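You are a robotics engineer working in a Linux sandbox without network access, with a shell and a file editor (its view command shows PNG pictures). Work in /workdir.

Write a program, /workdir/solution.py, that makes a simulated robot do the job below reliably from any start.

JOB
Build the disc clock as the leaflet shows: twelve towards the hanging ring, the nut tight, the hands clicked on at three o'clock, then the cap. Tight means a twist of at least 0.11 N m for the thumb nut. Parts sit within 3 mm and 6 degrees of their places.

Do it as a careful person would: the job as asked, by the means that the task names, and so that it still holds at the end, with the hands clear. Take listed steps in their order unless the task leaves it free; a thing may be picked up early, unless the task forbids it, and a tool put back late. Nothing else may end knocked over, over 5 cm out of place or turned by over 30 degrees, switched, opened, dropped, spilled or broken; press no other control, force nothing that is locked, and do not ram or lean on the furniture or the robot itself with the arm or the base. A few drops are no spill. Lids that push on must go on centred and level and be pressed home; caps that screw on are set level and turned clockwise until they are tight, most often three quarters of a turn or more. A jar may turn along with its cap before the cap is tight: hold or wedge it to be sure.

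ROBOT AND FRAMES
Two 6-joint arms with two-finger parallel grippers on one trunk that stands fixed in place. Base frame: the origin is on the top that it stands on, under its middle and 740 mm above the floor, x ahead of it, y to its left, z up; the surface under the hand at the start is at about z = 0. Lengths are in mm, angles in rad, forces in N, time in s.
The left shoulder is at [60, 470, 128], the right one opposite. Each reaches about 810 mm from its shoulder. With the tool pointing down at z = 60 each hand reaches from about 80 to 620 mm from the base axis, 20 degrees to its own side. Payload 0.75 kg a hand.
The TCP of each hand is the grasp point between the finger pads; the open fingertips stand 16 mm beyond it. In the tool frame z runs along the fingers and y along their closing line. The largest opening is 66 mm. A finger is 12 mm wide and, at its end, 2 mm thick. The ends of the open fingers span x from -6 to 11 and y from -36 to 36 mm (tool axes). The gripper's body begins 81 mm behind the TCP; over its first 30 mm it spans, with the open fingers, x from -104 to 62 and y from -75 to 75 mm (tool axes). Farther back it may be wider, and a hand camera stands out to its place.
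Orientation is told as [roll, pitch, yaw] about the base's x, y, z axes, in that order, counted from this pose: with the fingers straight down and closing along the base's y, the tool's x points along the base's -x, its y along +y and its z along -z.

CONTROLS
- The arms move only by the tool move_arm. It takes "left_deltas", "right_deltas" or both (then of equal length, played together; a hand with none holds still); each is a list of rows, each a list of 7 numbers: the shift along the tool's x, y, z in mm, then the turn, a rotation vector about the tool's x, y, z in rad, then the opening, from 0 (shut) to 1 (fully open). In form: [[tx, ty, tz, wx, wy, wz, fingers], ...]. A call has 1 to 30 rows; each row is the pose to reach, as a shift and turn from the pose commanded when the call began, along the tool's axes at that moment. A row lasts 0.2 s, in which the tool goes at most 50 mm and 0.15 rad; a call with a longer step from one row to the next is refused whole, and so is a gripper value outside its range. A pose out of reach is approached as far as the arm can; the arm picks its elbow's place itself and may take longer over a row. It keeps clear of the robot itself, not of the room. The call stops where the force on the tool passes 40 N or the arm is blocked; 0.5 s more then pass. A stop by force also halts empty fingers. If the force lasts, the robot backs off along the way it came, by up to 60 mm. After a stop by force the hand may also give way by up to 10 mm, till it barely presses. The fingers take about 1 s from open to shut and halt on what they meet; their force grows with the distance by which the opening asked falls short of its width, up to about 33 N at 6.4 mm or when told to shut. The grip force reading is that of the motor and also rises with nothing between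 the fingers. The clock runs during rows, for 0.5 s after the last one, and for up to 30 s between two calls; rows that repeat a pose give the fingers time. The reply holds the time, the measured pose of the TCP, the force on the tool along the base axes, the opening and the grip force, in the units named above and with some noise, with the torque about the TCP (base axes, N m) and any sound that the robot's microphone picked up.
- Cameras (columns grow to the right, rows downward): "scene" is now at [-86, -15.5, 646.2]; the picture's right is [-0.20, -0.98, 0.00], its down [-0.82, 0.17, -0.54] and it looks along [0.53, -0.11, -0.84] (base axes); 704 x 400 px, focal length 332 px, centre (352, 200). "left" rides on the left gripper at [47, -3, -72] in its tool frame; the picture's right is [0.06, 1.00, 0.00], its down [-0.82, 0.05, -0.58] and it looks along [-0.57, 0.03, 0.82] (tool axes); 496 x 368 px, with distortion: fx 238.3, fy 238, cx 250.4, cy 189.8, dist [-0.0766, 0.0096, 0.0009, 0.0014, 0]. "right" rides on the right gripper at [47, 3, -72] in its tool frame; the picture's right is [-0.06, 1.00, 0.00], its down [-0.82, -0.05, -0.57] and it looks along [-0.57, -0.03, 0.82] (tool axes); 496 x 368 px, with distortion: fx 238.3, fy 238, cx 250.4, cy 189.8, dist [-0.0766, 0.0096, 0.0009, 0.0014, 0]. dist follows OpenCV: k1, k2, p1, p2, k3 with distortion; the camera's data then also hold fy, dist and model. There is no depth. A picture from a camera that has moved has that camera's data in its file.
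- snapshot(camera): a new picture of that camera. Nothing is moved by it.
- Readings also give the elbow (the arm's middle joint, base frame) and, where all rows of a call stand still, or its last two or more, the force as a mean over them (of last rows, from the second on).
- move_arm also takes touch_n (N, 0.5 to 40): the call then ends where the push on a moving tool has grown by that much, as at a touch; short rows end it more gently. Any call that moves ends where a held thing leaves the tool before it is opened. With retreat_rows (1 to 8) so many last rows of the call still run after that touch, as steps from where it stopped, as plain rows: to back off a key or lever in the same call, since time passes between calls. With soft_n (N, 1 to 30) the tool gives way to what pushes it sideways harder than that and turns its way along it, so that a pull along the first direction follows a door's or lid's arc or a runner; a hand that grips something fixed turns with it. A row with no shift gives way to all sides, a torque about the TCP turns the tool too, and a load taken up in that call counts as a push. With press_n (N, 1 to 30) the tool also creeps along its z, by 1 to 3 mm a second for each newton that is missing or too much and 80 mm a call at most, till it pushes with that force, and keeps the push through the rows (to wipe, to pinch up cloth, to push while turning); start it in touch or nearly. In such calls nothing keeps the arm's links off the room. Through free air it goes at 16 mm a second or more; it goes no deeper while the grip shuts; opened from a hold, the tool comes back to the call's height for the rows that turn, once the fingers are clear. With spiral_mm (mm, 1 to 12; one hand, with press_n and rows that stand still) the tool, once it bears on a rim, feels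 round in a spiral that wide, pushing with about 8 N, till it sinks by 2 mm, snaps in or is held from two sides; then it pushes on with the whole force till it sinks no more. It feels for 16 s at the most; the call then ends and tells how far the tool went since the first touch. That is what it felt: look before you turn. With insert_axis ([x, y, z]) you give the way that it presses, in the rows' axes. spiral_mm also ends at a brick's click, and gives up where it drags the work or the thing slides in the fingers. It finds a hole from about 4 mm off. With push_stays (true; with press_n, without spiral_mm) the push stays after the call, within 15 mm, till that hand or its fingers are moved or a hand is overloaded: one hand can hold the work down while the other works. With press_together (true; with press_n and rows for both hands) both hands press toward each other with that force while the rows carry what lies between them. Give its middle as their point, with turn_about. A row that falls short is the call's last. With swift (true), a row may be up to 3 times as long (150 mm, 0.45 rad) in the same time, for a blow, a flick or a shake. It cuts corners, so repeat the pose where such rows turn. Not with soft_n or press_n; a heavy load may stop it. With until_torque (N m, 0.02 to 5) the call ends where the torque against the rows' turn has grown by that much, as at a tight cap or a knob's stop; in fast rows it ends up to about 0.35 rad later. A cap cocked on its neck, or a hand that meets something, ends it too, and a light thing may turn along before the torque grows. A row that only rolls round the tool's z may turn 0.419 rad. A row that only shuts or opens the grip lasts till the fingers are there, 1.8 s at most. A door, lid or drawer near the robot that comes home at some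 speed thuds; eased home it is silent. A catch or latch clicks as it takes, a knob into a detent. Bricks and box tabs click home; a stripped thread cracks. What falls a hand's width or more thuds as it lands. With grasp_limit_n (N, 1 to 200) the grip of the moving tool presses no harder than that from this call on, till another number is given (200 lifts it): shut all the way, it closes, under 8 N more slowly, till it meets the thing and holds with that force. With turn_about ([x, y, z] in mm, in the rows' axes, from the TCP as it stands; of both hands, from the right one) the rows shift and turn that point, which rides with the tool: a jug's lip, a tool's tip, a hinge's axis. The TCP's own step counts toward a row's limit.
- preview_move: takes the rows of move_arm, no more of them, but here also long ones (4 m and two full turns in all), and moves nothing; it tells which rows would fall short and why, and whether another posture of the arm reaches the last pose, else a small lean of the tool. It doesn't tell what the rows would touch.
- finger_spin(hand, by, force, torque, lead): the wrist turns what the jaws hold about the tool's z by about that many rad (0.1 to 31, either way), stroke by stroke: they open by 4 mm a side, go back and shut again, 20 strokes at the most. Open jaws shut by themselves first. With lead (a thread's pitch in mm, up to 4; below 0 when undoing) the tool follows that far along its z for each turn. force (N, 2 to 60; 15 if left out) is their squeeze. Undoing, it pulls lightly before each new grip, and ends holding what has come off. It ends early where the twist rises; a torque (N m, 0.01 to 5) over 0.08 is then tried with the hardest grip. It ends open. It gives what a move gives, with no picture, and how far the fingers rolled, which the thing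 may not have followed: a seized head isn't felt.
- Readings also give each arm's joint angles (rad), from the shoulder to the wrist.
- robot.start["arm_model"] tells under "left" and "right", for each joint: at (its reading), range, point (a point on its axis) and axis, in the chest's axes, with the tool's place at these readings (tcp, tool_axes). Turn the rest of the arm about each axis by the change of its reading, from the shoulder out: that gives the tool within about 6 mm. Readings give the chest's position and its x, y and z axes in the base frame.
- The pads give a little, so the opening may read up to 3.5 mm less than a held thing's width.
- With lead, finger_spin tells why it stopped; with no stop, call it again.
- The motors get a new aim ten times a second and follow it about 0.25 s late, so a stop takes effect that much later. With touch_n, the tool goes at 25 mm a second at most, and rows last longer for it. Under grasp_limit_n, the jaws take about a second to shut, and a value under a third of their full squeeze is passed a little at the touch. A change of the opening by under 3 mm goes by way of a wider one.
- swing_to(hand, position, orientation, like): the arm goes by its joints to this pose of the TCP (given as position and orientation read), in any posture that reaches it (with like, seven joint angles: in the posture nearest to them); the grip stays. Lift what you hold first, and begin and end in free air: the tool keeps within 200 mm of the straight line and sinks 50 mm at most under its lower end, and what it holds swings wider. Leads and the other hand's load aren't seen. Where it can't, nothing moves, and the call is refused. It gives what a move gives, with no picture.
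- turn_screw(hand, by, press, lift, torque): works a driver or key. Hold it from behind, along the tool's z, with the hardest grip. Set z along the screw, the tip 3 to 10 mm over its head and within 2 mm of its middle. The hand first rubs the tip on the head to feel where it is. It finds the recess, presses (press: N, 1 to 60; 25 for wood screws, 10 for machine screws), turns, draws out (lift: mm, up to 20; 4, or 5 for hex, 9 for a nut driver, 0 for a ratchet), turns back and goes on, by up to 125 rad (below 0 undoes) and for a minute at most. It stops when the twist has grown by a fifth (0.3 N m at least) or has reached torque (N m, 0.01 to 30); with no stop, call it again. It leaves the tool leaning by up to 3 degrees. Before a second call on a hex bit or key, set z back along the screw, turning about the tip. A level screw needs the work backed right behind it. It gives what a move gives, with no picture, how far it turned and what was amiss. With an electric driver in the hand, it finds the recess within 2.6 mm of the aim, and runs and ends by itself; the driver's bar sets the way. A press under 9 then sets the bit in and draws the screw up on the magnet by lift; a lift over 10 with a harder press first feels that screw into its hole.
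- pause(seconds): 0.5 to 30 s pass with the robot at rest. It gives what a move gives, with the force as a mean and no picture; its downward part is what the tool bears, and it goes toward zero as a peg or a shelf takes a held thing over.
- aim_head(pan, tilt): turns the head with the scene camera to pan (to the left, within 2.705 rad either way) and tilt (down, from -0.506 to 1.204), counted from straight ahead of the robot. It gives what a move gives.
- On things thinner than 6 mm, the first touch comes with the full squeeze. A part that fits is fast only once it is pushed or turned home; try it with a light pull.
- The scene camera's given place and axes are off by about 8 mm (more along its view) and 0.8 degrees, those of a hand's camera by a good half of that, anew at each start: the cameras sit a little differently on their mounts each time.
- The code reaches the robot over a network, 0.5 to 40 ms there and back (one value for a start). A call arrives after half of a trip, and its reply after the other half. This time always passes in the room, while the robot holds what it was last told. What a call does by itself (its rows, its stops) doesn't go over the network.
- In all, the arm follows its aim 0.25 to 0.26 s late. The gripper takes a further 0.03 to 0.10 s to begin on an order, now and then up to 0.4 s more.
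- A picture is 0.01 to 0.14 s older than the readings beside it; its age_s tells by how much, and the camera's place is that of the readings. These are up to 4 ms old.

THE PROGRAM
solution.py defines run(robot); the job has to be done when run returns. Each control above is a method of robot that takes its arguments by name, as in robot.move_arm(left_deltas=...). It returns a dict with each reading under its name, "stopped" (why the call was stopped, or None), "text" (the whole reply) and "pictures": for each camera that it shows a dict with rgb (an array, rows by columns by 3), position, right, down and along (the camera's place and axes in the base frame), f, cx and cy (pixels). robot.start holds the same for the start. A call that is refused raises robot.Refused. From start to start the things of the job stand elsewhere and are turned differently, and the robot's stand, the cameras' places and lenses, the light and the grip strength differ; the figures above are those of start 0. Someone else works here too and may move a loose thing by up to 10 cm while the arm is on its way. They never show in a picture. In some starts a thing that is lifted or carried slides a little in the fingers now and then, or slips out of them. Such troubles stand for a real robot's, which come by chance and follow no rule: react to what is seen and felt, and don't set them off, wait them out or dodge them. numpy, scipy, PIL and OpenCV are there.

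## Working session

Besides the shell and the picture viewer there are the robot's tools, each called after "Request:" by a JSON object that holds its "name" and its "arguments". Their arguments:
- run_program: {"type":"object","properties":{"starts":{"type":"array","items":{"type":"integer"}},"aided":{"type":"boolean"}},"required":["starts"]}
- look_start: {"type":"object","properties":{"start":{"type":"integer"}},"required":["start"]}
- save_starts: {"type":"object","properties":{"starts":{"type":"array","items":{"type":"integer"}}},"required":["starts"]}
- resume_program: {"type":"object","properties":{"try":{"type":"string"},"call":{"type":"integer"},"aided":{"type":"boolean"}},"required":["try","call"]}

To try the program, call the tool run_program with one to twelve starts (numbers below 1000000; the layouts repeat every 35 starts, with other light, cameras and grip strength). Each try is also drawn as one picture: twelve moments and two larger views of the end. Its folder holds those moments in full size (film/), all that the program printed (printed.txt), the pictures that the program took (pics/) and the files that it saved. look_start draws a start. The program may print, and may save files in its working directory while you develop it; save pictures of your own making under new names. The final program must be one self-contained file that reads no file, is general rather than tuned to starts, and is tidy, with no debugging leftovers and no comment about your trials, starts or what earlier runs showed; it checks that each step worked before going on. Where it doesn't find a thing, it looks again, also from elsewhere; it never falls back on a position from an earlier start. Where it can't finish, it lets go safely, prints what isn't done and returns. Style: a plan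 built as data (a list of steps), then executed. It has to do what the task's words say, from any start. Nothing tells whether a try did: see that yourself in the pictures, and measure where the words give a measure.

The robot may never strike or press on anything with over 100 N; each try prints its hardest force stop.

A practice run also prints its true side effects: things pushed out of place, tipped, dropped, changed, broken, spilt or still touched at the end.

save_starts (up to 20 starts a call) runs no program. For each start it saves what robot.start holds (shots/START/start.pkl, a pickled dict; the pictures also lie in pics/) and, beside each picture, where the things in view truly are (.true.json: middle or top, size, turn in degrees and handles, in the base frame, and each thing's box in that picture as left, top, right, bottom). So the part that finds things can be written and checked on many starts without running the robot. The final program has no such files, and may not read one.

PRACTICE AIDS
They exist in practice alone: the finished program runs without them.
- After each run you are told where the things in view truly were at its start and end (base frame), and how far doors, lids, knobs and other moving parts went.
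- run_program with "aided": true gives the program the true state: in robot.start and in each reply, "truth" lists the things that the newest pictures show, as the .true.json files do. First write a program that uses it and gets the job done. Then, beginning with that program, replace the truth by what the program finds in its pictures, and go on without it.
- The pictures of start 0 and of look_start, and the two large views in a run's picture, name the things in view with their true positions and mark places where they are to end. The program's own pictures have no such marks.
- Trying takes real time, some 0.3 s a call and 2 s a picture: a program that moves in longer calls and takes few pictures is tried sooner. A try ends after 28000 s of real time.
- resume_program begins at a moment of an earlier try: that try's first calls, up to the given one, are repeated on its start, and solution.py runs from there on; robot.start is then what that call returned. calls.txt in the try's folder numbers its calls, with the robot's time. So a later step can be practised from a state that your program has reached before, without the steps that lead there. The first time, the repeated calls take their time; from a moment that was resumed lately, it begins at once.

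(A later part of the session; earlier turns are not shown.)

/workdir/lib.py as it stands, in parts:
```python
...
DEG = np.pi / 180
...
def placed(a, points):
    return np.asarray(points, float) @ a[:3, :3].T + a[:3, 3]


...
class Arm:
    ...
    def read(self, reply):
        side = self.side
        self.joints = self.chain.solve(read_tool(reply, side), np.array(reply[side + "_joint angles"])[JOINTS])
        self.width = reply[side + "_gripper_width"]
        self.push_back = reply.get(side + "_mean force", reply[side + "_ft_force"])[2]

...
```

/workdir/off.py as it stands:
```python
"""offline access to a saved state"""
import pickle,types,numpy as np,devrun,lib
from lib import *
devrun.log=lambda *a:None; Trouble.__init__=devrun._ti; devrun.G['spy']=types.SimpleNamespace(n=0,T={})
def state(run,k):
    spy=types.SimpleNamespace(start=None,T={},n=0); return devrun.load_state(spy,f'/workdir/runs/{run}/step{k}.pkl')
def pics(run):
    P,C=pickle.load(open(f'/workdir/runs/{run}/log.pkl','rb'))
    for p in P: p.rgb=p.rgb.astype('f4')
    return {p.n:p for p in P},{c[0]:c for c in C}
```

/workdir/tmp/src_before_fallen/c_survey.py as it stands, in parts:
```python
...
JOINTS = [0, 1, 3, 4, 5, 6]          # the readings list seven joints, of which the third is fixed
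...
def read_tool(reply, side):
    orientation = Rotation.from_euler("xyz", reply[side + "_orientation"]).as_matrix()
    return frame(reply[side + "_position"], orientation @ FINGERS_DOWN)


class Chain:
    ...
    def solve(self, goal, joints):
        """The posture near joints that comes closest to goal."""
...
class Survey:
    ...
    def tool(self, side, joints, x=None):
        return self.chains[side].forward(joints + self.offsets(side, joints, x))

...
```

View /workdir/tmp/a.png

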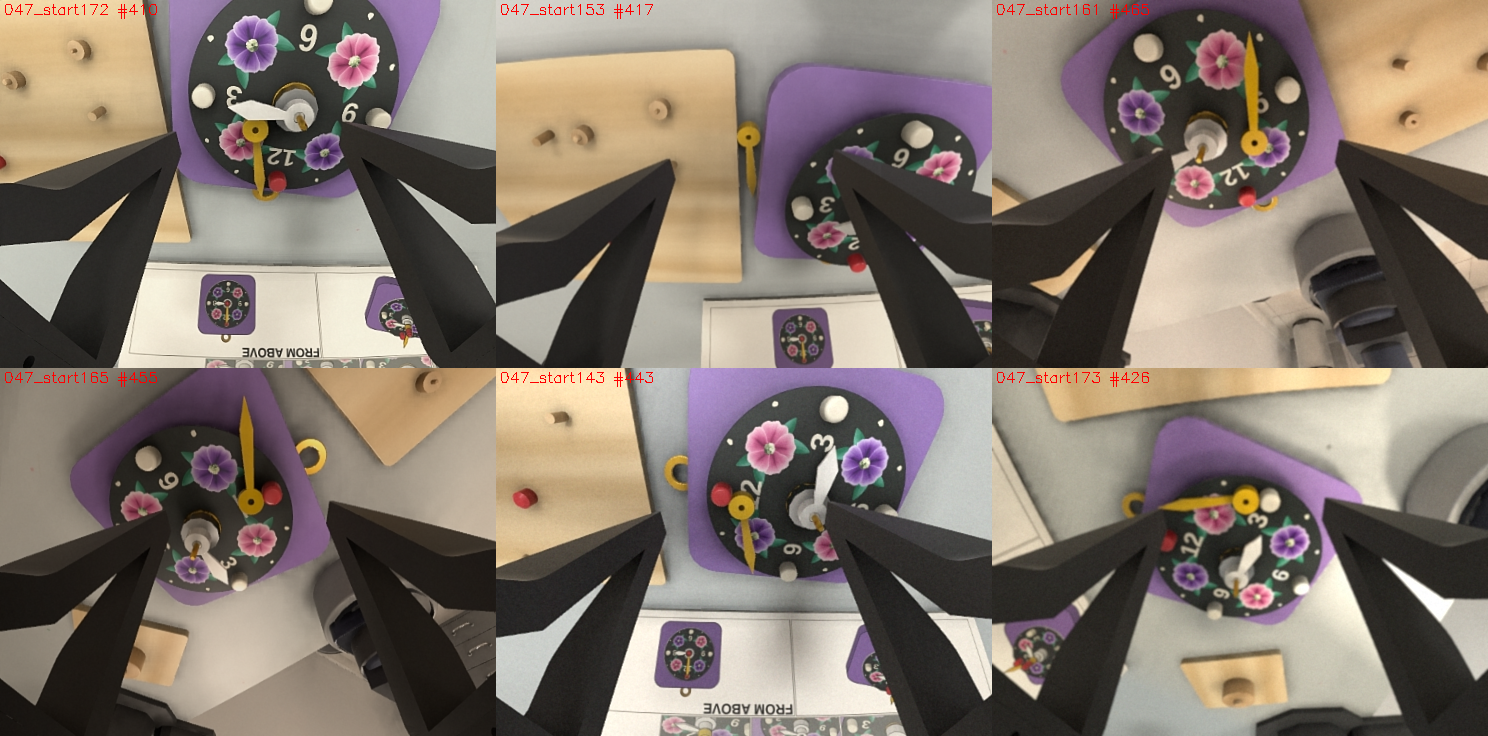

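```bash
cd /workdir && cat tr.py && python3 tr.py 046_start50 047_start140 047_start145 047_start148 047_start150 047_start156 047_start167 047_start143 047_start153 047_start161 047_start165 047_start172 047_start173 2>&1 | cut -c1-230
```

```text
from off import *
import re,sys
for run in sys.argv[1:]:
    P,C=pics(run); L=open(f'runs/{run}/log.txt').read().split('\n'); b=state(run,15 if '047' in run else 9)
    for i,l in enumerate(L):
        if 'tip_over headroom' in l:
            j=max(k for k in range(i) if 'come_down' in L[k]); n=int(L[j].split()[0]); r=C[n][3]
            J=b.survey.chains['right'].solve(read_tool(r,'right'),np.array(r['right_joint angles'])[JOINTS]); T=b.survey.tool('right',J)
            if abs(T[2,1])<0.4: continue
            nx=next(p for k,p in sorted(P.items()) if k>n+6 and p.fits); k=next(int(x.split()[0]) for x in L[i:] if 'study_fallen' in x); f=P[k].fits[-1][1]
            hub=placed(T,[3,0,18]); back=-unit(T[:3,2]*[1,1,0]); d=placed(f,4*UP)-hub
            print(run,n,f"roll {np.arcsin(abs(T[2,1]))/DEG:.0f} pitch {np.arcsin(T[2,0])/DEG:.0f} hubz {hub[2]:.1f} | moved back {d@back:.1f} along {d@f[:3,0]:.1f} face.back {f[:3,2]@back:.2f} up {f[2,2]:.2f}",[round(C[m][3]['right_gripper_width']) for m in range(n,n+3)], 'z',[round(placed(read_tool(C[m][3],'right'),[3,0,16])[2],1) for m in range(n,n+4)])
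046_start50 235 roll 45 pitch 0 hubz 16.9 | moved back 10.6 along 3.6 face.back 0.01 up 1.00 [8, 19, 19] z [np.float64(11.1), np.float64(11.0), np.float64(23.9), np.float64(106.4)]
046_start50 317 roll 45 pitch -1 hubz 6.3 | moved back 7.6 along -0.8 face.back -0.04 up 0.97 [8, 18, 19] z [np.float64(11.3), np.float64(12.3), np.float64(28.3), np.float64(110.7)]
046_start50 462 roll 45 pitch -0 hubz 16.7 | moved back 8.3 along 1.1 face.back 0.01 up 1.00 [8, 19, 19] z [np.float64(13.5), np.float64(13.6), np.float64(28.2), np.float64(108.6)]
046_start50 528 roll 45 pitch -0 hubz 15.3 | moved back 9.8 along 2.0 face.back -0.04 up 0.99 [8, 19, 19] z [np.float64(11.2), np.float64(11.8), np.float64(27.2), np.float64(112.8)]
046_start50 577 roll 45 pitch -0 hubz 17.3 | moved back -2.1 along -4.2 face.back -0.98 up -0.13 [8, 19, 19] z [np.float64(13.0), np.float64(13.1), np.float64(27.9), np.float64(112.6)]
046_start50 603 roll 45 pitch 0 hubz 16.5 | moved back 10.2 along -1.8 face.back -0.01 up 0.98 [8, 19, 19] z [np.float64(12.2), np.float64(12.4), np.float64(27.6), np.float64(111.5)]
046_start50 709 roll 45 pitch 1 hubz 21.6 | moved back -13.6 along 0.4 face.back -0.02 up -1.00 [8, 19, 19] z [np.float64(28.7), np.float64(29.5), np.float64(44.8), np.float64(112.0)]
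046_start50 765 roll 45 pitch 0 hubz 17.1 | moved back 3.9 along 2.2 face.back -1.00 up -0.03 [8, 18, 19] z [np.float64(22.4), np.float64(26.5), np.float64(41.4), np.float64(107.7)]
046_start50 792 roll 45 pitch -1 hubz 17.1 | moved back -3.8 along -0.6 face.back -1.00 up 0.01 [8, 19, 19] z [np.float64(22.5), np.float64(22.9), np.float64(38.7), np.float64(107.6)]
046_start50 819 roll 45 pitch -1 hubz 17.1 | moved back -5.4 along 1.7 face.back -1.00 up -0.03 [8, 19, 19] z [np.float64(22.3), np.float64(22.3), np.float64(37.0), np.float64(83.8)]
046_start50 850 roll 45 pitch -1 hubz 16.8 | moved back 6.3 along -2.0 face.back 0.03 up 1.00 [8, 19, 19] z [np.float64(22.1), np.float64(22.4), np.float64(38.4), np.float64(106.6)]
047_start150 474 roll 47 pitch 0 hubz 19.2 | moved back -3.8 along 2.7 face.back -1.00 up 0.01 [7, 24, 24] z [np.float64(32.2), np.float64(32.6), np.float64(35.4), np.float64(54.4)]
047_start150 500 roll 47 pitch -0 hubz 24.0 | moved back 7.5 along 3.0 face.back -1.00 up -0.00 [7, 22, 24] z [np.float64(36.9), np.float64(42.6), np.float64(45.7), np.float64(64.8)]
047_start150 558 roll 47 pitch 0 hubz 21.7 | moved back 8.7 along 1.1 face.back -1.00 up 0.02 [7, 22, 23] z [np.float64(34.7), np.float64(40.4), np.float64(43.9), np.float64(63.6)]
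047_start150 605 roll 47 pitch 0 hubz 19.7 | moved back -4.4 along 1.2 face.back -1.00 up 0.03 [8, 22, 24] z [np.float64(32.6), np.float64(38.2), np.float64(41.9), np.float64(62.3)]
047_start150 633 roll 47 pitch 0 hubz 19.2 | moved back 17.8 along 0.6 face.back 0.02 up 0.99 [7, 22, 23] z [np.float64(32.1), np.float64(36.9), np.float64(40.0), np.float64(59.4)]
047_start167 510 roll 47 pitch -1 hubz 17.9 | moved back 14.6 along 2.1 face.back -0.01 up -1.00 [7, 22, 23] z [np.float64(17.8), np.float64(22.0), np.float64(25.4), np.float64(44.4)]
```

```bash
cd /workdir && cat devrun.py && cat src/a_geometry.py | sed -n 1,146p
```

```text
"""dev wrapper: logs calls, pictures and fits; saves the state before each step"""
import pickle,time,traceback,functools,copy,numpy as np,cv2
import lib
from lib import *
from dbg import tframe,truthplace
np.set_printoptions(precision=1,suppress=True,linewidth=200)
NAMES={'movement':'clock movement','spacer':'rubber spacer','dial':'painted dial','washer':'brass washer','nut':'thumb nut','hour hand':'hour hand','minute hand':'minute hand','cap':'centre cap'}
PARTS={p.name:p for p in (MOVEMENT,SPACER,DIAL,WASHER,NUT,HOUR_HAND,MINUTE_HAND,CAP)}
G=dict(troubles=[],depth=0,pics=[],spy=None,log=None)
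def log(*a): G['log'].write(f"{G['spy'].n:4d} "+' '*G['depth']+' '.join(str(x) for x in a)+'\n'); G['log'].flush()
def fr(f): return 'None' if f is None else f"{f[:3,3]} y{heading(f)/DEG:.1f} t{lean(f)/DEG:.1f}"
def tr(n):
    t=G['spy'].T.get(NAMES.get(n,n)); return '' if t is None else f"<{tframe(t)[:3,3]} y{heading(tframe(t))/DEG:.0f} t{t['tilt']}>"
class Spy:
    def __init__(s,robot):
        s.r=robot; s.start=robot.start; s.Refused=robot.Refused; s.T={}; s.calls=[]; s.n=0; s.note(robot.start)
    def note(s,r):
        for t in r.get('truth',[]): s.T[t['name']]=t
    def __getattr__(s,k):
        f=getattr(s.r,k)
        def g(**a):
            r=f(**a); s.n+=1
            if k=='snapshot': s.note(r)
            s.calls.append((s.n,k,a,{q:v for q,v in r.items() if q not in('pictures','truth')}))
            for l in r['text'].split('\n'):
                if l.startswith(('heard','stopped')) or 'short' in l: log('!!',l[:150])
            return r
        return g
def wrap(cls,name,fmt=None,enter=None):
    f=getattr(cls,name)
    @functools.wraps(f)
    def g(self,*a,**k):
        if enter: log(name,'>',enter(self,*a,**k))
        G['depth']+=1
        try: r=f(self,*a,**k)
        finally: G['depth']-=1
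        try:
            if fmt: log(name,fmt(self,r,*a,**k))
        except Exception as e: log(name,'LOGERR',repr(e))
        return r
    setattr(cls,name,g)
def e6(arm,goal): d=difference(goal,arm.tool); return f"{d[:3]} {d[3:]/DEG}"
def keep(p):
    for q in G['pics'][1:-3]:
        if q.name!='scene' or q.n>8: q.__dict__.pop('edge_maps',None); q.rgb=q.rgb.astype('u1',copy=False)
    if not any(p is q for q in G['pics'][-3:]): p.n=G['spy'].n; p.fits=[]; p.truth=dict(G['spy'].T); G['pics'].append(p)
def reg(s,r,p,*a): keep(p)
_r=Survey.register
def _reg(s,p,*a): _r(s,p,*a); (keep(p) if not hasattr(p,'n') else 0); p.mount=None if p.name=='scene' else s.mount(p.name)
Survey.register=_reg
def _sl(s,r,p): p.plaque=s.place('plaque'); p.board=s.place('board'); return f"#{p.n} {p.name} {p.landmarks} {'MISSING '+str(r) if r else ''} pl {fr(p.plaque)} {tr('clock plaque')}"
wrap(Survey,'sight_landmarks',_sl)
wrap(Survey,'measure_fingers',lambda s,r,p:f"{s.mounted} {s.x[s.index[p.name]][8:11]}")
def _fit(s,r,p,eye,g,*a,**k):
    if hasattr(p,'fits'): p.fits.append((np.vstack([e.found for _,e in r.edges]),r.frame,r.quality))
    return f"#{getattr(p,'n',0)} {fr(r.frame)} q{r.quality:.2f} m{r.merit:.2f} s{r.surprise:.0f}"
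wrap(Shape,'fit',_fit)
wrap(Probe,'search',lambda s,r,p,*a,**k:f"#{p.n} "+' '.join(f"{a:.2f}{f[:2,3].round()}" for a,f in r))
wrap(Scout,'travel',lambda s,r,arm,g:f"{arm.side} {g[:3,3]} J5 {arm.joints[5]:.2f} err {difference(g,arm.tool)[:3]} clr {s.room.gaps(arm,arm.joints).round()} w{arm.width}")
wrap(Scout,'locate',lambda s,r,part,p,*a,**k:f"{part.name} {fr(r)} {tr(part.name)}"+('' if r is None else f" probe {part.probe.score(p,r):.2f}"))
wrap(Builder,'check_hold',lambda s,r,arm,p,**k:f"{fr(arm.held)} w{arm.width}",lambda s,arm,p,**k:f"was {fr(arm.held)} truth-in-tool {placed(inverse(arm.tool),tframe(G['spy'].T[NAMES[arm.load.name]])[:3,3]) if NAMES[arm.load.name] in G['spy'].T else ''} {tr(arm.load.name)}")
wrap(Scout,'inspect',lambda s,r,arm,part:f"{part.name} {fr(None if r[0] is None else inverse(s.room.seat(part))@r[0])} {tr(part.name)} {tr('clock plaque')}")
for n in ('pick_up','put_on','lower','press_on'): wrap(Builder,n,None,lambda s,arm,part,*a:part.name)
wrap(Builder,'is_as_believed',lambda s,r,arm:f"{r} {st(arm)}")
wrap(Builder,'lay_down',None,lambda s,arm,*a:arm.load.name)
def fl(f): return 'None' if f is None else f"{placed(f,4*UP)} y{heading(f)/DEG:.0f} t{np.arccos(np.clip(f[2,2],-1,1))/DEG:.0f}"
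def _fw(s,r,part,p,hub,yaws):
    o=sorted(r.items(),key=lambda e:-e[1][0])[:4]
    if o and o[0][1][0]>0.6: p.fits.append((np.vstack([e.project(p,inverse(p.camera)@o[0][1][1])[1] for e in part.fallen.shape.outline(inverse(p.camera)@o[0][1][1])]),o[0][1][1],o[0][1][0]))
    return f"#{p.n} {fl(o[0][1][1]) if o else ''} "+' '.join(f"{k[0]:.0f}/{k[1]}:{v[0]:.2f}" for k,v in o)
wrap(Scout,'fallen_ways',_fw)
wrap(Scout,'study_fallen',lambda s,r,arm,part,*a:f"{fl(r)} {tr(part.name)}")
wrap(Builder,'tip_over',lambda s,r,arm,part,*a:f"headroom {s.room.headroom(arm.tool):.0f} joints {arm.joints}",lambda s,arm,part,*a:'')
for n in ('shift_dial','turn_dial'): wrap(Builder,n,None,lambda s,*a:'')
def rel(n):
    T=G['spy'].T; return round(wrapped(heading(tframe(T[n]))-heading(tframe(T['clock plaque'])))/DEG) if n in T and 'clock plaque' in T else None
wrap(Builder,'twist_nut',lambda s,r,arm,tq:f"{tq} {r} before: nut {rel('thumb nut')} dial {rel('painted dial')} {st(arm)}")
_ti=Trouble.__init__
def _tinit(s,*a):
    _ti(s,*a); import sys
    if sys._getframe(1).f_code.co_name!='reach' or sys._getframe(3).f_code.co_name!='travel': log('TROUBLE',*a); G['troubles'].append(f"{G['spy'].n}:{a[0]}")
Trouble.__init__=_tinit
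_rd=Arm.read
def _read(s,r): _rd(s,r); s.twist=r[s.side+'_ft_torque'][2]
Arm.read=_read
def st(arm):
    t=arm.tool; pl=arm.survey.place('plaque')[:3,3]
    if arm.load: where=f"part {placed(t,arm.held[:3,3])-pl}"
    else: p=placed(t,[0,0,16]); where=f"tip {p-pl if apart(p,pl)<30 else p}"
    return f"{where} F{arm.push_back:.1f} T{arm.twist:.2f} w{arm.width}"
wrap(Arm,'land',lambda s,r,end,pt,*a:f"{placed(s.tool,pt)-placed(s.survey.tool(s.side,end),pt)} {st(s)}")
wrap(Arm,'go',lambda s,r,g,*a,**k:f"err {difference(g,s.tool)[:3]} {st(s)}")
wrap(Arm,'come_down',lambda s,r,g,*a,**k:f"err {difference(g,s.tool)[:3]} {st(s)}")
for n in ('push','wiggle','grip'): wrap(Arm,n,lambda s,r,a,*b,**k:f"{np.round(a,1)} {b if b else ''} {st(s)}")
wrap(Arm,'roll',lambda s,r,a,*b,**k:f"{a:.2f} {st(s)} J5 {s.joints[5]:.3f} lag {(s.aim[5]-s.joints[5])/DEG:.2f}")
_c=Arm.creep
def _creep(s,*a,**k):
    r=_c(s,*a,**k)
    import sys
    if sys._getframe(1).f_code.co_name=='lower': log('step',st(s))
    return r
Arm.creep=_creep
def save_state(b,k):
    P=lambda v:[p.name for p in v]
    arms={s:{q:(v.name if q=='load' and v else v) for q,v in a.__dict__.items() if q not in('link','survey','chain')} for s,a in b.arms.items()}
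    room={q:v for q,v in b.room.__dict__.items() if q not in('link','survey','built')}
    rest={q:v for q,v in b.__dict__.items() if q not in('survey','room','arms','link','offered','clicked','laid','last_spots')}
    pickle.dump(dict(S=b.survey,arms=arms,room=room,built=P(b.room.built),offered=P(b.offered),fits=b.link.snaps-b.link.pops,rest=rest,n=G['spy'].n,T=G['spy'].T),open(f'step{k}.pkl','wb'))
def load_state(spy,path):
    d=pickle.load(open(path,'rb')); b=Builder.__new__(Builder); b.survey=d['S']; b.__dict__.update(d['rest']); b.link=Link(spy)
    P=lambda k:[PARTS[n] for n in d.get(k,[])]
    b.room=Room(b.link,b.survey); b.room.__dict__.update(d['room']); b.room.built=set(P('built')); b.offered=set(P('offered')); b.link.snaps=d.get('fits',len(P('clicked'))); b.arms={}
    for q in ('drags','doubts','missed'): b.__dict__.setdefault(q,[])
    b.laid={}; b.last_spots={}
    for s,v in d['arms'].items():
        a=Arm.__new__(Arm); a.load=a.held=None; a.push_back=0; a.lead=np.zeros(6); a.__dict__.update(v); a.load=PARTS.get(a.load); a.link,a.survey,a.chain=b.link,b.survey,b.survey.chains[s]; b.arms[s]=a
    spy.n=d['n']; spy.T.update(d['T']); return b
def dump():
    out=[]
    for p in G['pics']:
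        q=copy.copy(p); q.__dict__.pop('edge_maps',None); q.rgb=p.rgb.astype('u1'); out.append(q)
    pickle.dump((out,G['spy'].calls),open('log.pkl','wb'))
def main(robot,first=0,last=99,state=None,extra=None):
    spy=G['spy']=Spy(robot); G['log']=open('log.txt','w'); t0=time.time()
    b=Builder(spy) if state is None else load_state(spy,f"/workdir/runs/{state.split(':')[0]}/step{(state.split(':')+[first])[1]}.pkl")
    marks=[]
    try:
        for k,(name,action,args) in enumerate(lib.PLAN):
            if first<=k<=last:
                save_state(b,k); log('=====',k,name); marks.append(f'{k}@{spy.n}')
                t=lib.perform(b,action,args)
                if t: raise t
        save_state(b,last+1); marks.append(f'end@{spy.n}')
        if extra: extra(b)
        print('OK',' '.join(marks),b.doubts,'snaps',b.link.snaps,'pops',b.link.pops)
    except Exception as e:
        log(traceback.format_exc()); print('FAIL',repr(e),' '.join(marks),spy.n)
    finally: dump(); print(G['troubles'][:12],'real',round(time.time()-t0),'cpu',round(time.process_time()))
"""Builds the disc clock with a two-armed robot.

The head camera tells roughly where things lie. The hand cameras fit outlines to
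their pictures, which locates each part and at the same time calibrates the arms
against the plaque and the parts board. PLAN, at the end, lists the steps.
Lengths are in mm and angles in rad. A frame is a 4 x 4 matrix.
"""
from dataclasses import dataclass
from functools import cached_property

import cv2
import numpy as np
from scipy.spatial.transform import Rotation

DEG = np.pi / 180
UP = np.array([0.0, 0.0, 1.0])
FINGERS_DOWN = np.diag([-1.0, 1.0, -1.0])


class Trouble(Exception):
    """Something did not work out; the text says what."""


# ---------------------------------------------------------------- geometry

def turn(vector):
    return cv2.Rodrigues(np.asarray(vector, float))[0]


def turn_vector(matrix):
    return Rotation.from_matrix(matrix).as_rotvec()


def frame(position=(0, 0, 0), rotation=np.eye(3)):
    result = np.eye(4)
    result[:3, :3], result[:3, 3] = rotation, position
    return result


def level_frame(position, yaw=0.0):
    return frame(position, turn(UP * yaw))


def tool_frame(position, yaw):
    """The frame of a tool that points straight down."""
    return frame(position, turn(UP * yaw) @ FINGERS_DOWN)


def inverse(a):
    return frame(-a[:3, :3].T @ a[:3, 3], a[:3, :3].T)


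def placed(a, points):
    return np.asarray(points, float) @ a[:3, :3].T + a[:3, 3]


def shifted(a, shift):
    return frame(a[:3, 3] + shift, a[:3, :3])


def raised(a, height):
    """Frame a, lifted to this height if it is lower."""
    return shifted(a, UP * max(0.0, height - a[2, 3]))


def turned(a, angle):
    """Frame a, turned about its own z axis."""
    return a @ level_frame((0, 0, 0), angle)


def nudged(a, step):
    """Frame a, shifted by step[:3] and turned about its origin by step[3:]."""
    return frame(a[:3, 3] + step[:3], turn(step[3:]) @ a[:3, :3])


def difference(a, b):
    """The step that nudges frame a onto frame b."""
    return np.r_[b[:3, 3] - a[:3, 3], turn_vector(b[:3, :3] @ a[:3, :3].T)]


def length(vector):
    return float(np.linalg.norm(vector))


def apart(points, spot):
    """The distance from spot, seen from above."""
    return np.linalg.norm(np.asarray(points)[..., :2] - spot[:2], axis=-1)


def unit(vectors):
    vectors = np.asarray(vectors, float)
    return vectors / np.maximum(np.linalg.norm(vectors, axis=-1, keepdims=True), 1e-9)


def wrapped(angle, period=2 * np.pi):
    return (angle + period / 2) % period - period / 2


def heading(a):
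    """The direction of the frame's x axis, seen from above."""
    return float(np.arctan2(a[1, 0], a[0, 0]))


def tool_yaw(a):
    return float(np.arctan2(-a[1, 0], -a[0, 0]))


def lean(a):
    """The angle between the frame's z axis and the vertical."""
    return float(np.arccos(min(1.0, abs(a[2, 2]))))


def bearing(angle):
    return np.array([np.cos(angle), np.sin(angle), 0.0])


def circle(radius, count, centre=(0, 0), gap=0.0):
    """Points and outward normals of a circle, less a gap of that angle to each side of the x axis."""
    angles = gap + (np.arange(count) + 0.5) * 2 * (np.pi - gap) / count
    normals = np.c_[np.cos(angles), np.sin(angles)]
    return centre + radius * normals, normals


def blade(along, half_widths, spacing):
    """Points and outward normals of both sides of a shape that lies along the x axis."""
    x = np.arange(along[0] + 1.5, along[-1] - 2.5, spacing)
    y = np.interp(x, along, half_widths)
    normals = unit(np.c_[-np.gradient(y, x), np.ones_like(x)])
    return np.r_[np.c_[x, y], np.c_[x, -y]], np.r_[normals, normals * [1, -1]]


def square(half, corner, spacing):
    """Points and outward normals of a square with round corners."""
    count = round(2 * (half - corner) / spacing)
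    along = ((np.arange(count) + 0.5) / count * 2 - 1) * (half - corner)
    count = max(1, round(corner * np.pi / 2 / spacing))
    angles = (np.arange(count) + 0.5) / count * np.pi / 2
    arc = np.c_[np.cos(angles), np.sin(angles)]
    points = np.r_[np.c_[np.full_like(along, half), along], half - corner + corner * arc]
    normals = np.r_[np.tile([1.0, 0.0], (len(along), 1)), arc]
    quarters = [turn(UP * k * np.pi / 2)[:2, :2] for k in range(4)]
    return np.vstack([points @ q.T for q in quarters]), np.vstack([normals @ q.T for q in quarters])


def at_height(points, height):
    return np.c_[points, np.broadcast_to(height, len(points))]
```

```bash
cd /workdir && cat > tr2.py <<'E'
from off import *
import re,sys
np.set_printoptions(precision=2)
for run in sys.argv[1:]:
    P,C=pics(run); L=open(f'runs/{run}/log.txt').read().split('\n'); b=state(run,15 if '047' in run else 9)
    for i,l in enumerate(L):
        if 'tip_over headroom' in l:
            j=max(k for k in range(i) if 'come_down' in L[k]); n=int(L[j].split()[0]); r=C[n][3]
            J=b.survey.chains['right'].solve(read_tool(r,'right'),np.array(r['right_joint angles'])[JOINTS]); T=b.survey.tool('right',J)
            k=next((int(x.split()[0]) for x in L[i:] if 'study_fallen' in x),None); f=P[k].fits[-1][1]
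            print(run[-8:],n,f"roll {np.arcsin(T[2,1])/DEG:.0f} pitch {np.arcsin(T[2,0])/DEG:.0f} tip {placed(T,[3,0,16]).round()} up {f[2,2]:.1f} J {J} F {C[n-1][3]['right_ft_force'][2]} rise {placed(read_tool(C[n+1][3],'right'),[3,0,16])[2]-placed(read_tool(r,'right'),[3,0,16])[2]:.1f}")
E
python3 tr2.py 046_start50 047_start140 047_start145 047_start148 047_start150 047_start156 047_start167 047_start143 047_start153 047_start161 047_start165 047_start172 047_start173 2>&1 | cut -c1-200; sed -n 1,218p src/c_survey.py
```

```text
_start50 209 roll 1 pitch -50 tip [ 192. -132.   23.] up 0.0 J [ 1.68  0.31  2.15 -1.1   1.09  2.44] F 5.0 rise -0.0
_start50 235 roll -45 pitch 0 tip [ 231. -179.   18.] up 1.0 J [0.63 0.37 2.01 0.67 1.26 2.35] F 1.4 rise -0.1
_start50 317 roll -45 pitch -1 tip [   4. -258.    8.] up 1.0 J [ 2.61 -0.09  2.8  -1.25  0.86  1.06] F 2.6 rise 1.0
_start50 434 roll -0 pitch -50 tip [ 236. -133.   19.] up 0.1 J [ 0.7   0.48  1.85  0.76  1.33 -2.3 ] F 0.7 rise -0.0
_start50 462 roll 45 pitch -0 tip [ 250. -168.   18.] up 1.0 J [ 0.69  0.08  2.49  1.49  0.59 -0.63] F 1.0 rise 0.1
_start50 528 roll 45 pitch -0 tip [ 163. -207.   17.] up 1.0 J [ 0.65  0.04  2.56  1.1   0.87 -0.76] F 0.9 rise 0.7
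_start50 577 roll 45 pitch -0 tip [ 172. -196.   19.] up -0.1 J [ 0.67  0.07  2.51  1.09  0.88 -0.73] F 4.7 rise 0.1
_start50 603 roll 45 pitch 0 tip [ 167. -206.   18.] up 1.0 J [ 0.64  0.05  2.53  1.08  0.89 -0.75] F 0.9 rise 0.2
_start50 682 roll -0 pitch -50 tip [ 226. -163.   20.] up -0.1 J [ 0.74  0.06  2.59  1.77  0.63 -2.44] F 3.1 rise 0.0
_start50 709 roll 45 pitch 1 tip [ 182. -120.   23.] up -1.0 J [ 1.62  0.48  1.78 -0.73  1.4  -2.22] F 6.2 rise 0.8
_start50 737 roll -0 pitch -50 tip [ 187. -165.   18.] up 0.0 J [ 1.71  0.26  2.26 -1.1   1.08  2.49] F 3.0 rise 0.2
_start50 765 roll -45 pitch 0 tip [ 170. -167.   18.] up -0.0 J [ 1.7   0.05  2.54 -1.44  0.73  0.82] F 2.2 rise 4.1
_start50 792 roll -45 pitch -1 tip [ 157. -205.   19.] up 0.0 J [ 1.78 -0.04  2.66 -1.4   0.75  0.88] F 4.6 rise 0.4
_start50 819 roll -45 pitch -1 tip [ 165. -198.   18.] up -0.0 J [ 1.73 -0.03  2.64 -1.43  0.73  0.86] F 3.4 rise 0.0
_start50 850 roll -45 pitch -1 tip [ 161. -205.   18.] up 1.0 J [ 1.76 -0.05  2.67 -1.43  0.74  0.89] F 3.3 rise 0.3
start150 446 roll -1 pitch -50 tip [ 172. -131.   18.] up 0.0 J [ 1.65  0.52  1.8  -0.78  1.5   2.45] F -0.4 rise 0.1
start150 474 roll -47 pitch 0 tip [ 173. -163.   21.] up 0.0 J [ 1.63  0.42  1.94 -0.76  1.42  0.91] F 0.3 rise 0.4
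start150 500 roll -47 pitch -0 tip [ 164. -192.   25.] up -0.0 J [ 1.67  0.34  2.06 -0.75  1.39  0.96] F 10.5 rise 5.6
start150 558 roll 47 pitch 0 tip [ 159. -197.   23.] up 0.0 J [ 1.69  0.32  2.1  -0.74  1.39 -2.15] F 7.6 rise 5.7
start150 605 roll -47 pitch 0 tip [ 149. -204.   21.] up 0.0 J [ 1.71  0.34  2.09 -0.72  1.41  0.99] F 7.7 rise 5.7
start150 633 roll -47 pitch 0 tip [ 157. -200.   21.] up 1.0 J [ 1.68  0.34  2.08 -0.73  1.4   0.98] F 0.3 rise 4.7
start167 456 roll 1 pitch -50 tip [ 129. -204.   21.] up -1.0 J [ 1.9   0.18  2.37 -0.86  1.17  2.48] F 5.0 rise -0.8
start167 484 roll 1 pitch -50 tip [ 149. -195.   18.] up -0.1 J [ 1.82  0.2   2.36 -0.91  1.13  2.46] F 2.4 rise 0.2
start167 510 roll -47 pitch -1 tip [ 118. -225.   19.] up -1.0 J [ 1.94  0.13  2.42 -0.79  1.15  0.92] F 3.0 rise 4.3


# ---------------------------------------------------------------- calibration

JOINTS = [0, 1, 3, 4, 5, 6]          # the readings list seven joints, of which the third is fixed
PLAQUE_HALF, PLAQUE_TOP = 74.7, 20.0
BOARD_HALF, BOARD_TOP = 104.8, 9.0
LANDMARKS = {
    "plaque": (square(PLAQUE_HALF, 22.0, 4.0), PLAQUE_TOP, purpleness, 0.12),
    "board": (square(BOARD_HALF, 5.0, 5.0), BOARD_TOP, warmth, 0.14),
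}


def read_tool(reply, side):
    orientation = Rotation.from_euler("xyz", reply[side + "_orientation"]).as_matrix()
    return frame(reply[side + "_position"], orientation @ FINGERS_DOWN)


class Chain:
    """An arm's kinematics, as its motors see them."""

    def __init__(self, start, side):
        model = start["arm_model"][side]
        chest = frame(start["chest position"], np.array(start["chest axes"]).T)
        self.zero = np.array(model["at"])[JOINTS]
        self.limits = np.array(model["range"])[JOINTS]
        self.points = placed(chest, np.array(model["point"])[JOINTS])
        self.axes = unit(np.array(model["axis"])[JOINTS] @ chest[:3, :3].T)
        self.tool = chest @ frame(model["tcp"], Rotation.from_matrix(np.array(model["tool_axes"]).T).as_matrix())
        self.shoulder = self.points[1]

    def links(self, joints):
        """How each link has moved since the model's posture."""
        moved, result = np.eye(4), []
        for axis, point, angle in zip(self.axes, self.points, joints - self.zero):
            rotation = turn(axis * angle)
            moved = moved @ frame(point - rotation @ point, rotation)
            result.append(moved)
        return np.array(result)

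    def forward(self, joints):
        return self.links(joints)[-1] @ self.tool

    def jacobian(self, joints):
        """The tool's frame, and how it shifts and turns with each joint."""
        links = self.links(joints)
        tool = links[-1] @ self.tool
        axes = np.einsum("nij,nj->ni", links[:, :3, :3], self.axes)
        points = np.einsum("nij,nj->ni", links[:, :3, :3], self.points) + links[:, :3, 3]
        return tool, np.r_[np.cross(axes, tool[:3, 3] - points).T, axes.T]

    def solve(self, goal, joints):
        """The posture near joints that comes closest to goal."""
        weights = np.repeat([1.0, 300.0], 3)
        for _ in range(40):
            tool, slopes = self.jacobian(joints)
            error, slopes = difference(tool, goal) * weights, slopes * weights[:, None]
            if length(error) < 0.005:
                break
            step = np.linalg.solve(slopes.T @ slopes + (1 + 10 * length(error)) * np.eye(6), slopes.T @ error)
            joints = joints + step * min(1.0, 0.4 / max(np.abs(step).max(), 1e-9))
            joints[2] = max(joints[2], 0.2)
        return joints


class Survey:
    """A Kalman filter over all that links the readings to the room.

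    For each arm it holds six joint offsets, two sags and the hand camera's shift and turn on its
    mount; for the head camera its shift and turn; for plaque and board their x, y and heading.
    """

    ARM_DOUBT = np.r_[np.array([0.7, 1, 1, 2, 2, 2.5, 0.7, 0.7]) * DEG, [4.0] * 3, [0.4 * DEG] * 3]
    BLOCKS = {"left": ARM_DOUBT, "right": ARM_DOUBT, "scene": np.repeat([7.0, 0.8 * DEG], 3),
              "plaque": np.ones(3), "board": np.ones(3)}

    def __init__(self, start):
        ends = np.cumsum([len(doubt) for doubt in self.BLOCKS.values()])
        self.index = {name: np.arange(end - len(doubt), end) for (name, doubt), end in zip(self.BLOCKS.items(), ends)}
        self.x = np.zeros(ends[-1])
        self.covariance = np.diag(np.concatenate(list(self.BLOCKS.values())) ** 2)
        self.chains = {side: Chain(start, side) for side in ("left", "right")}
        self.given_mounts = {side: inverse(read_tool(start, side)) @ Picture(side, start["pictures"][side]).read
                             for side in self.chains}
        self.last_joints = {side: chain.zero for side, chain in self.chains.items()}
        self.known, self.mounted = set(), set()     # the landmarks that are found, the cameras that are measured

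    def offsets(self, side, joints, x=None):
        """How far the links stand from what the motors read."""
        own = (self.x if x is None else x)[self.index[side]]
        levers = self.chains[side].jacobian(joints)[1][2, 1:3] / [400, 300]
        return own[:6] + np.r_[0, own[6:8] * levers, 0, 0, 0]

    def tool(self, side, joints, x=None):
        return self.chains[side].forward(joints + self.offsets(side, joints, x))

    def joints_for(self, side, goal, near):
        true = self.chains[side].solve(goal, near + self.offsets(side, near))
        return true - self.offsets(side, true - self.offsets(side, true))

    def mount(self, side, x=None):
        return nudged(self.given_mounts[side], (self.x if x is None else x)[self.index[side]][8:])

    def place(self, name, x=None):
        own = (self.x if x is None else x)[self.index[name]]
        return level_frame([own[0], own[1], 0], own[2])

    def camera(self, picture, x=None):
        if picture.name == "scene":
            return nudged(picture.read, (self.x if x is None else x)[self.index["scene"]])
        return self.tool(picture.name, picture.joints, x) @ self.mount(picture.name, x)

    def loosen(self, name, doubt):
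        index = self.index[name][:len(doubt)]
        self.covariance[index, index] += np.square(doubt)

    def reset(self, name, place, shift_doubt, turn_doubt):
        """Takes a landmark to be about at place, whatever was known of it."""
        index = self.index[name]
        self.x[index] = place[0, 3], place[1, 3], heading(place)
        self.covariance[index], self.covariance[:, index] = 0, 0
        self.loosen(name, [shift_doubt, shift_doubt, turn_doubt])
        self.known.add(name)

    def fit(self, picture, index, views, outline, reaches):
        """Fits the states at index to the picture, without taking the result over."""
        def whole(part):
            x = self.x.copy()
            x[index] = part
            return x
        return Fit(picture, lambda part: views(whole(part)), outline, self.x[index],
                   self.covariance[np.ix_(index, index)], reaches)

    def accept(self, index, fit):
        before = self.covariance[np.ix_(index, index)]
        gain = np.linalg.solve(before, self.covariance[index]).T
        self.x = self.x + gain @ (fit.x - self.x[index])
        self.covariance = self.covariance + gain @ (fit.covariance - before) @ gain.T
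        self.covariance = (self.covariance + self.covariance.T) / 2

    def register(self, picture, joints=None):
        """Gives the picture its frames as far as they are known."""
        if joints is not None:
            side = picture.name
            picture.joints = self.chains[side].solve(picture.read @ inverse(self.given_mounts[side]), joints)
            picture.tool = self.tool(side, picture.joints)
            picture.hide_fingers(self.mount(side))
        picture.camera = self.camera(picture)

    def measure_fingers(self, picture):
        """Finds where the camera sits from the fingertips in its picture."""
        side = picture.name
        edges = []
        for sign in (-1, 1):
            front = np.array([FINGER_FRONT, sign * picture.width / 2, FINGER_END])
            back = np.array([FINGER_BACK, sign * picture.width / 2, FINGER_END])
            for origin, end, normal, spots in (
                    (front, back, [0, -sign, 0], np.linspace(0.2, 0.8, 10)),
                    (front, front + [1.82, sign * 4.49, -10], [1, 0, 0], np.linspace(0.4, 1.4, 10)),
                    (back, back + [-3.1, sign * 0.53, -10], [0, -sign, 0], np.linspace(0.2, 1.2, 10))):
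                edges.append(Edge(origin + spots[:, None] * (end - origin), [normal] * 10, darkness, 0.25,
                                  tangents=[unit(end - origin)] * 10))
        index = self.index[side][8:]
        fit = self.fit(picture, index, lambda x: {"fingers": inverse(self.mount(side, x))},
                       lambda name, view: edges, (30, 16, 8, 4, 2, 2))
        if fit.share("fingers") > 0.75:
            self.accept(index, fit)
            self.mounted.add(side)

    def sight_landmarks(self, picture):
        """Corrects everything by the landmarks in the picture. Returns those that were not in place."""
        if picture.name != "scene":
            travelled = length((picture.joints - self.last_joints[picture.name])[:5])
            self.last_joints[picture.name] = picture.joints
            self.loosen(picture.name, np.full(6, (0.02 + 0.1 * min(travelled, 1.0) ** 0.5) * DEG))

        def outline(name, view):
            shape, top, quality, contrast = LANDMARKS[name]
            return [Wall(shape, 0 if picture.name == "scene" else None, top, quality, contrast, 0.8).edge(view)]

        names, doubted, missing = sorted(self.known), [], []
        while names:
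            index = np.concatenate([self.index[name] for name in [picture.name] + names])

            def views(x):
                room = inverse(self.camera(picture, x))
                return {name: room @ self.place(name, x) for name in names}
            fit = self.fit(picture, index, views, outline, self.reaches(picture, index, views))
            worst = min(names, key=lambda name: fit.share(name) if fit.hits[name] >= 10 else 0)
            if fit.share(worst) > 0.45 and fit.hits[worst] >= 10:
                self.accept(index, fit)
                break
            if fit.expected[worst] >= 40 and worst not in doubted:
                doubted.append(worst)
                self.loosen(worst, [6, 6, 4 * DEG])
            else:
                names.remove(worst)
                missing += [worst] * (worst in doubted)
        picture.landmarks = {name: fit.hits[name] for name in names}
        picture.camera = self.camera(picture)
        if picture.name != "scene":
            picture.tool = self.tool(picture.name, picture.joints)
        return missing

    def reaches(self, picture, index, views):
        """Search widths in pixels, from what the present doubt calls for down to the finest."""
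        root = np.linalg.cholesky(self.covariance[np.ix_(index, index)])
        corners = np.array([[a, b, 10.0] for a in (-70, 70) for b in (-70, 70)])

        def spots(x):
            return np.concatenate([placed(view, corners) for view in views(x).values()])
        middle, spread = spots(self.x), 0
        for column in root.T:
            x = self.x.copy()
            x[index] += column
            spread = spread + ((spots(x) - middle) ** 2).sum(1)
        widest = 3 * np.median(np.sqrt(spread) / np.linalg.norm(middle, axis=1)) * picture.focal[0]
        return [reach for reach in (40, 24, 14) if reach < 1.7 * widest] + [8, 4, 2, 2]
```

```bash
cd /workdir && for s in 143 173; do echo == $s; awk '/test drop/{f=1} f' runs/047_start$s/log.txt | grep -v -E 'sight_landmarks|fallen_ways|search| fit ' | cut -c1-190 | head -42; done
```

```text
== 143
 437 TROUBLE test drop
 438 travel right [205.1  -4.8 125. ] J5 -0.02 err [-1.1 -1.2  1. ] clr [ 99. 364.  99. 883.] w65.9
 440  travel right [213.8 -20.6 103.1] J5 -0.46 err [ 1.1  0.6 -0.9] clr [110. 330.  99. 889.] w65.9
 442  travel right [205.1 -13.2 102.7] J5 1.16 err [-2.6  1.   0.9] clr [112. 302.  89. 886.] w65.9
 443 study_fallen [212.7 -13.5  41.8] y10 t177 <[256.1  -2.7  38. ] y-170 t180>
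 443 tip_over > 
 443   TROUBLE there is no way for the right hand to [209.   6.  72.]
 444 travel right [207.7 -27.7 125. ] J5 -0.01 err [ 0.2 -0.8  0.5] clr [104. 344.  99. 903.] w65.9
 446  travel right [213.8 -20.5 102.7] J5 -0.50 err [-0.5  0.4 -1.5] clr [109. 326.  99. 890.] w65.9
 448  travel right [204.9 -13.2 102.9] J5 1.17 err [-0.8  1.2  0.8] clr [114. 303.  88. 885.] w65.9
 449 study_fallen [212.7 -13.5  41.8] y10 t177 <[256.1  -2.7  38. ] y-170 t180>
 449 tip_over > 
 449   TROUBLE there is no way for the right hand to [209.   6.  72.]
 450 travel right [207.7 -27.7 125. ] J5 -0.01 err [ 0.8 -1.  -0.2] clr [105. 344.  99. 902.] w65.9
 452  travel right [213.5 -20.7 103. ] J5 -0.46 err [-0.3  0.   0.5] clr [109. 328.  99. 892.] w65.9
 454  travel right [204.9 -13.6 103.2] J5 1.16 err [-0.8  0.7 -0.8] clr [113. 303.  88. 885.] w65.9
 455 study_fallen [212.6 -13.5  42. ] y10 t177 <[256.1  -2.7  38. ] y-170 t180>
 455 tip_over > 
 455   TROUBLE there is no way for the right hand to [209.   6.  72.]
 456 travel right [207.6 -27.7 125. ] J5 -0.02 err [ 0.5 -0.5  0.1] clr [105. 344.  99. 902.] w65.9
 458  travel right [213.4 -20.5 102.7] J5 -0.44 err [ 1.6  0.5 -0.2] clr [111. 331.  99. 890.] w65.9
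 460  travel right [204.8 -13.2 102.8] J5 1.17 err [-1.1  0.5  0.7] clr [113. 302.  89. 886.] w65.9
 461 study_fallen [212.3 -13.5  42. ] y10 t177 <[256.1  -2.7  38. ] y-170 t180>
 461 tip_over > 
 461   TROUBLE there is no way for the right hand to [209.   6.  72.]
 462 travel right [207.4 -27.8 125. ] J5 -0.01 err [ 0.3 -0.8  0.2] clr [104. 344.  99. 903.] w65.9
 464  travel right [213.6 -20.6 102.8] J5 -0.50 err [ 0.7 -0.7  0.1] clr [110. 326.  99. 891.] w65.9
 466  travel right [204.9 -13.5 103.2] J5 1.16 err [-0.5  0.5 -0.8] clr [114. 302.  87. 886.] w65.9
 467 study_fallen [212.4 -13.4  42. ] y10 t177 <[256.1  -2.7  38. ] y-170 t180>
 467 tip_over > 
 467   TROUBLE there is no way for the right hand to [209.   6.  72.]
 467 Traceback (most recent call last):
  File "/workdir/devrun.py", line 132, in main
    if t: raise t
          ^^^^^^^
  File "/workdir/lib.py", line 2081, in perform
    action(builder, *arguments)
    ~~~~~~^^^^^^^^^^^^^^^^^^^^^
  File "/workdir/lib.py", line 1805, in mount
    self.fetch(arm, part)
    ~~~~~~~~~~^^^^^^^^^^^
  File "/workdir/lib.py", line 1738, in fetch
== 173
 422 TROUBLE test drop
 423 travel right [167.   -7.9 125. ] J5 0.07 err [-1.4 -1.2  0.4] clr [ 61. 351.  99. 897.] w65.9
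 425  travel right [173.8 -14.1 102.8] J5 -0.23 err [ 0.9  0.3 -0.1] clr [ 71. 335.  99. 894.] w65.9
 427  travel right [165.1  -6.5 103.1] J5 1.37 err [-1.6  0.8  0.7] clr [ 73. 298.  99. 891.] w65.9
 428 study_fallen None <[225.4  -2.9  38. ] y-175 t180>
 429 travel right [229.6  44.8 125. ] J5 -0.95 err [ 1.  -0.6  2.1] clr [133. 368.  99. 830.] w65.9
 431  travel right [173.4 -14.6 103.3] J5 -0.28 err [-1.1  1.  -1.3] clr [ 68. 331.  99. 894.] w65.9
 432 study_fallen None <[225.4  -2.9  38. ] y-175 t180>
 433 travel right [105.9  56.9 125. ] J5 1.59 err [-0.9 -1.3  1.2] clr [ 34. 352.  99. 838.] w65.9
 435  travel right [174.3 -15.1 102.4] J5 -0.29 err [ 1.2 -0.3 -2.8] clr [ 71. 329.  99. 894.] w65.9
 437  travel right [165.3  -6.  103. ] J5 1.43 err [-1.4  0.   0.7] clr [ 74. 298.  99. 890.] w65.9
 438 study_fallen None <[225.4  -2.9  38. ] y-175 t180>
 440 travel right [133.8 -35.1 125. ] J5 -2.21 err [-0.6  0.1  0.6] clr [ 41. 273.  99. 925.] w65.9
 443 travel right [205.5 -38.5 125. ] J5 1.60 err [-0.9  0.7  0.4] clr [118. 281.  99. 916.] w65.9
 445  travel right [173.7 -14.9 103.6] J5 -0.27 err [ 0.7 -0.6  0.3] clr [ 70. 330.  99. 898.] w65.9
 447  travel right [164.7  -6.4 103. ] J5 1.37 err [ 0.6 -0.1 -0.8] clr [ 75. 298.  99. 890.] w65.9
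 448 study_fallen None <[225.4  -2.9  38. ] y-175 t180>
 449 travel right [170.4   6.7 128.2] J5 0.07 err [ 1.9 -0.7  0.2] clr [ 66. 367.  99. 882.] w65.9
 450 locate minute hand [172.9  -6.6  38. ] y3.7 t0.4 <[225.4  -2.9  38. ] y-175 t180> probe 0.97
 450 pick_up > minute hand
 451  travel right [169.9  -6.8  76.5] J5 -1.81 err [2.  1.  1.3] clr [ 40. 300.  99. 882.] w30.0
 452  locate minute hand [172.5  -7.1  40. ] y5.5 t7.6 <[225.4  -2.9  38. ] y-175 t180> probe 0.91
 455    !! heard: pop
 456   land [-0.5  0.6  2. ] tip [171.   -6.6  56.7] F9.8 T0.09 w29.6
 458   push 0  tip [170.6  -6.   57.1] F7.7 T0.07 w29.6
 458  come_down err [ 0.7  1.1 14.2] tip [170.6  -6.   57.1] F7.7 T0.07 w29.6
 459  grip 0  tip [171.7  -6.   56.8] F1.5 T0.02 w0.0
 459  TROUBLE the fingers did not get hold of the minute hand
 460 grip 11.0  tip [172.1  -5.9  56.8] F0.7 T0.03 w11.0
 461 go err [ 1.4 -1.  -5. ] tip [173.6  -7.1  69.8] F-2.0 T0.04 w11.0
 462 travel right [169.4 -21.2 125. ] J5 0.07 err [ 2.8 -2.  -3.5] clr [ 69. 340.  99. 907.] w65.5
 464  travel right [173.4 -13.  102.8] J5 -0.18 err [-0.1 -0.8 -1.9] clr [ 71. 338.  99. 894.] w65.5
 466  travel right [165.2  -5.4 103.1] J5 1.39 err [ 0.3 -0.2 -1.5] clr [ 75. 299.  99. 889.] w65.5
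 467 study_fallen None <[226.4  -1.9  39. ] y-175 t180>
 468 travel right [232.   31.4 125. ] J5 -0.95 err [0.6 1.  0.9] clr [134. 358.  99. 842.] w65.5
 470  travel right [173.5 -14.2 104.5] J5 -0.27 err [ 0.3 -0.4  0.2] clr [ 69. 331.  99. 897.] w65.5
 472  travel right [165.1  -5.2 103.1] J5 1.41 err [ 0.3 -0.7 -1.2] clr [ 76. 298.  99. 889.] w65.5
 473 study_fallen None <[226.4  -1.9  39. ] y-175 t180>
 474 travel right [108.4  43.7 125. ] J5 1.59 err [ 0.8 -1.4  0.2] clr [ 29. 339.  99. 851.] w65.5
 476  travel right [174.7 -14.8 102.8] J5 -0.27 err [ 0.1  0.2 -0.9] clr [ 70. 331.  99. 896.] w65.5
 478  travel right [165.1  -5.3 103.1] J5 1.41 err [-0.6  0.3 -1. ] clr [ 75. 299.  99. 889.] w65.5
 479 study_fallen None <[226.4  -1.9  39. ] y-175 t180>
```

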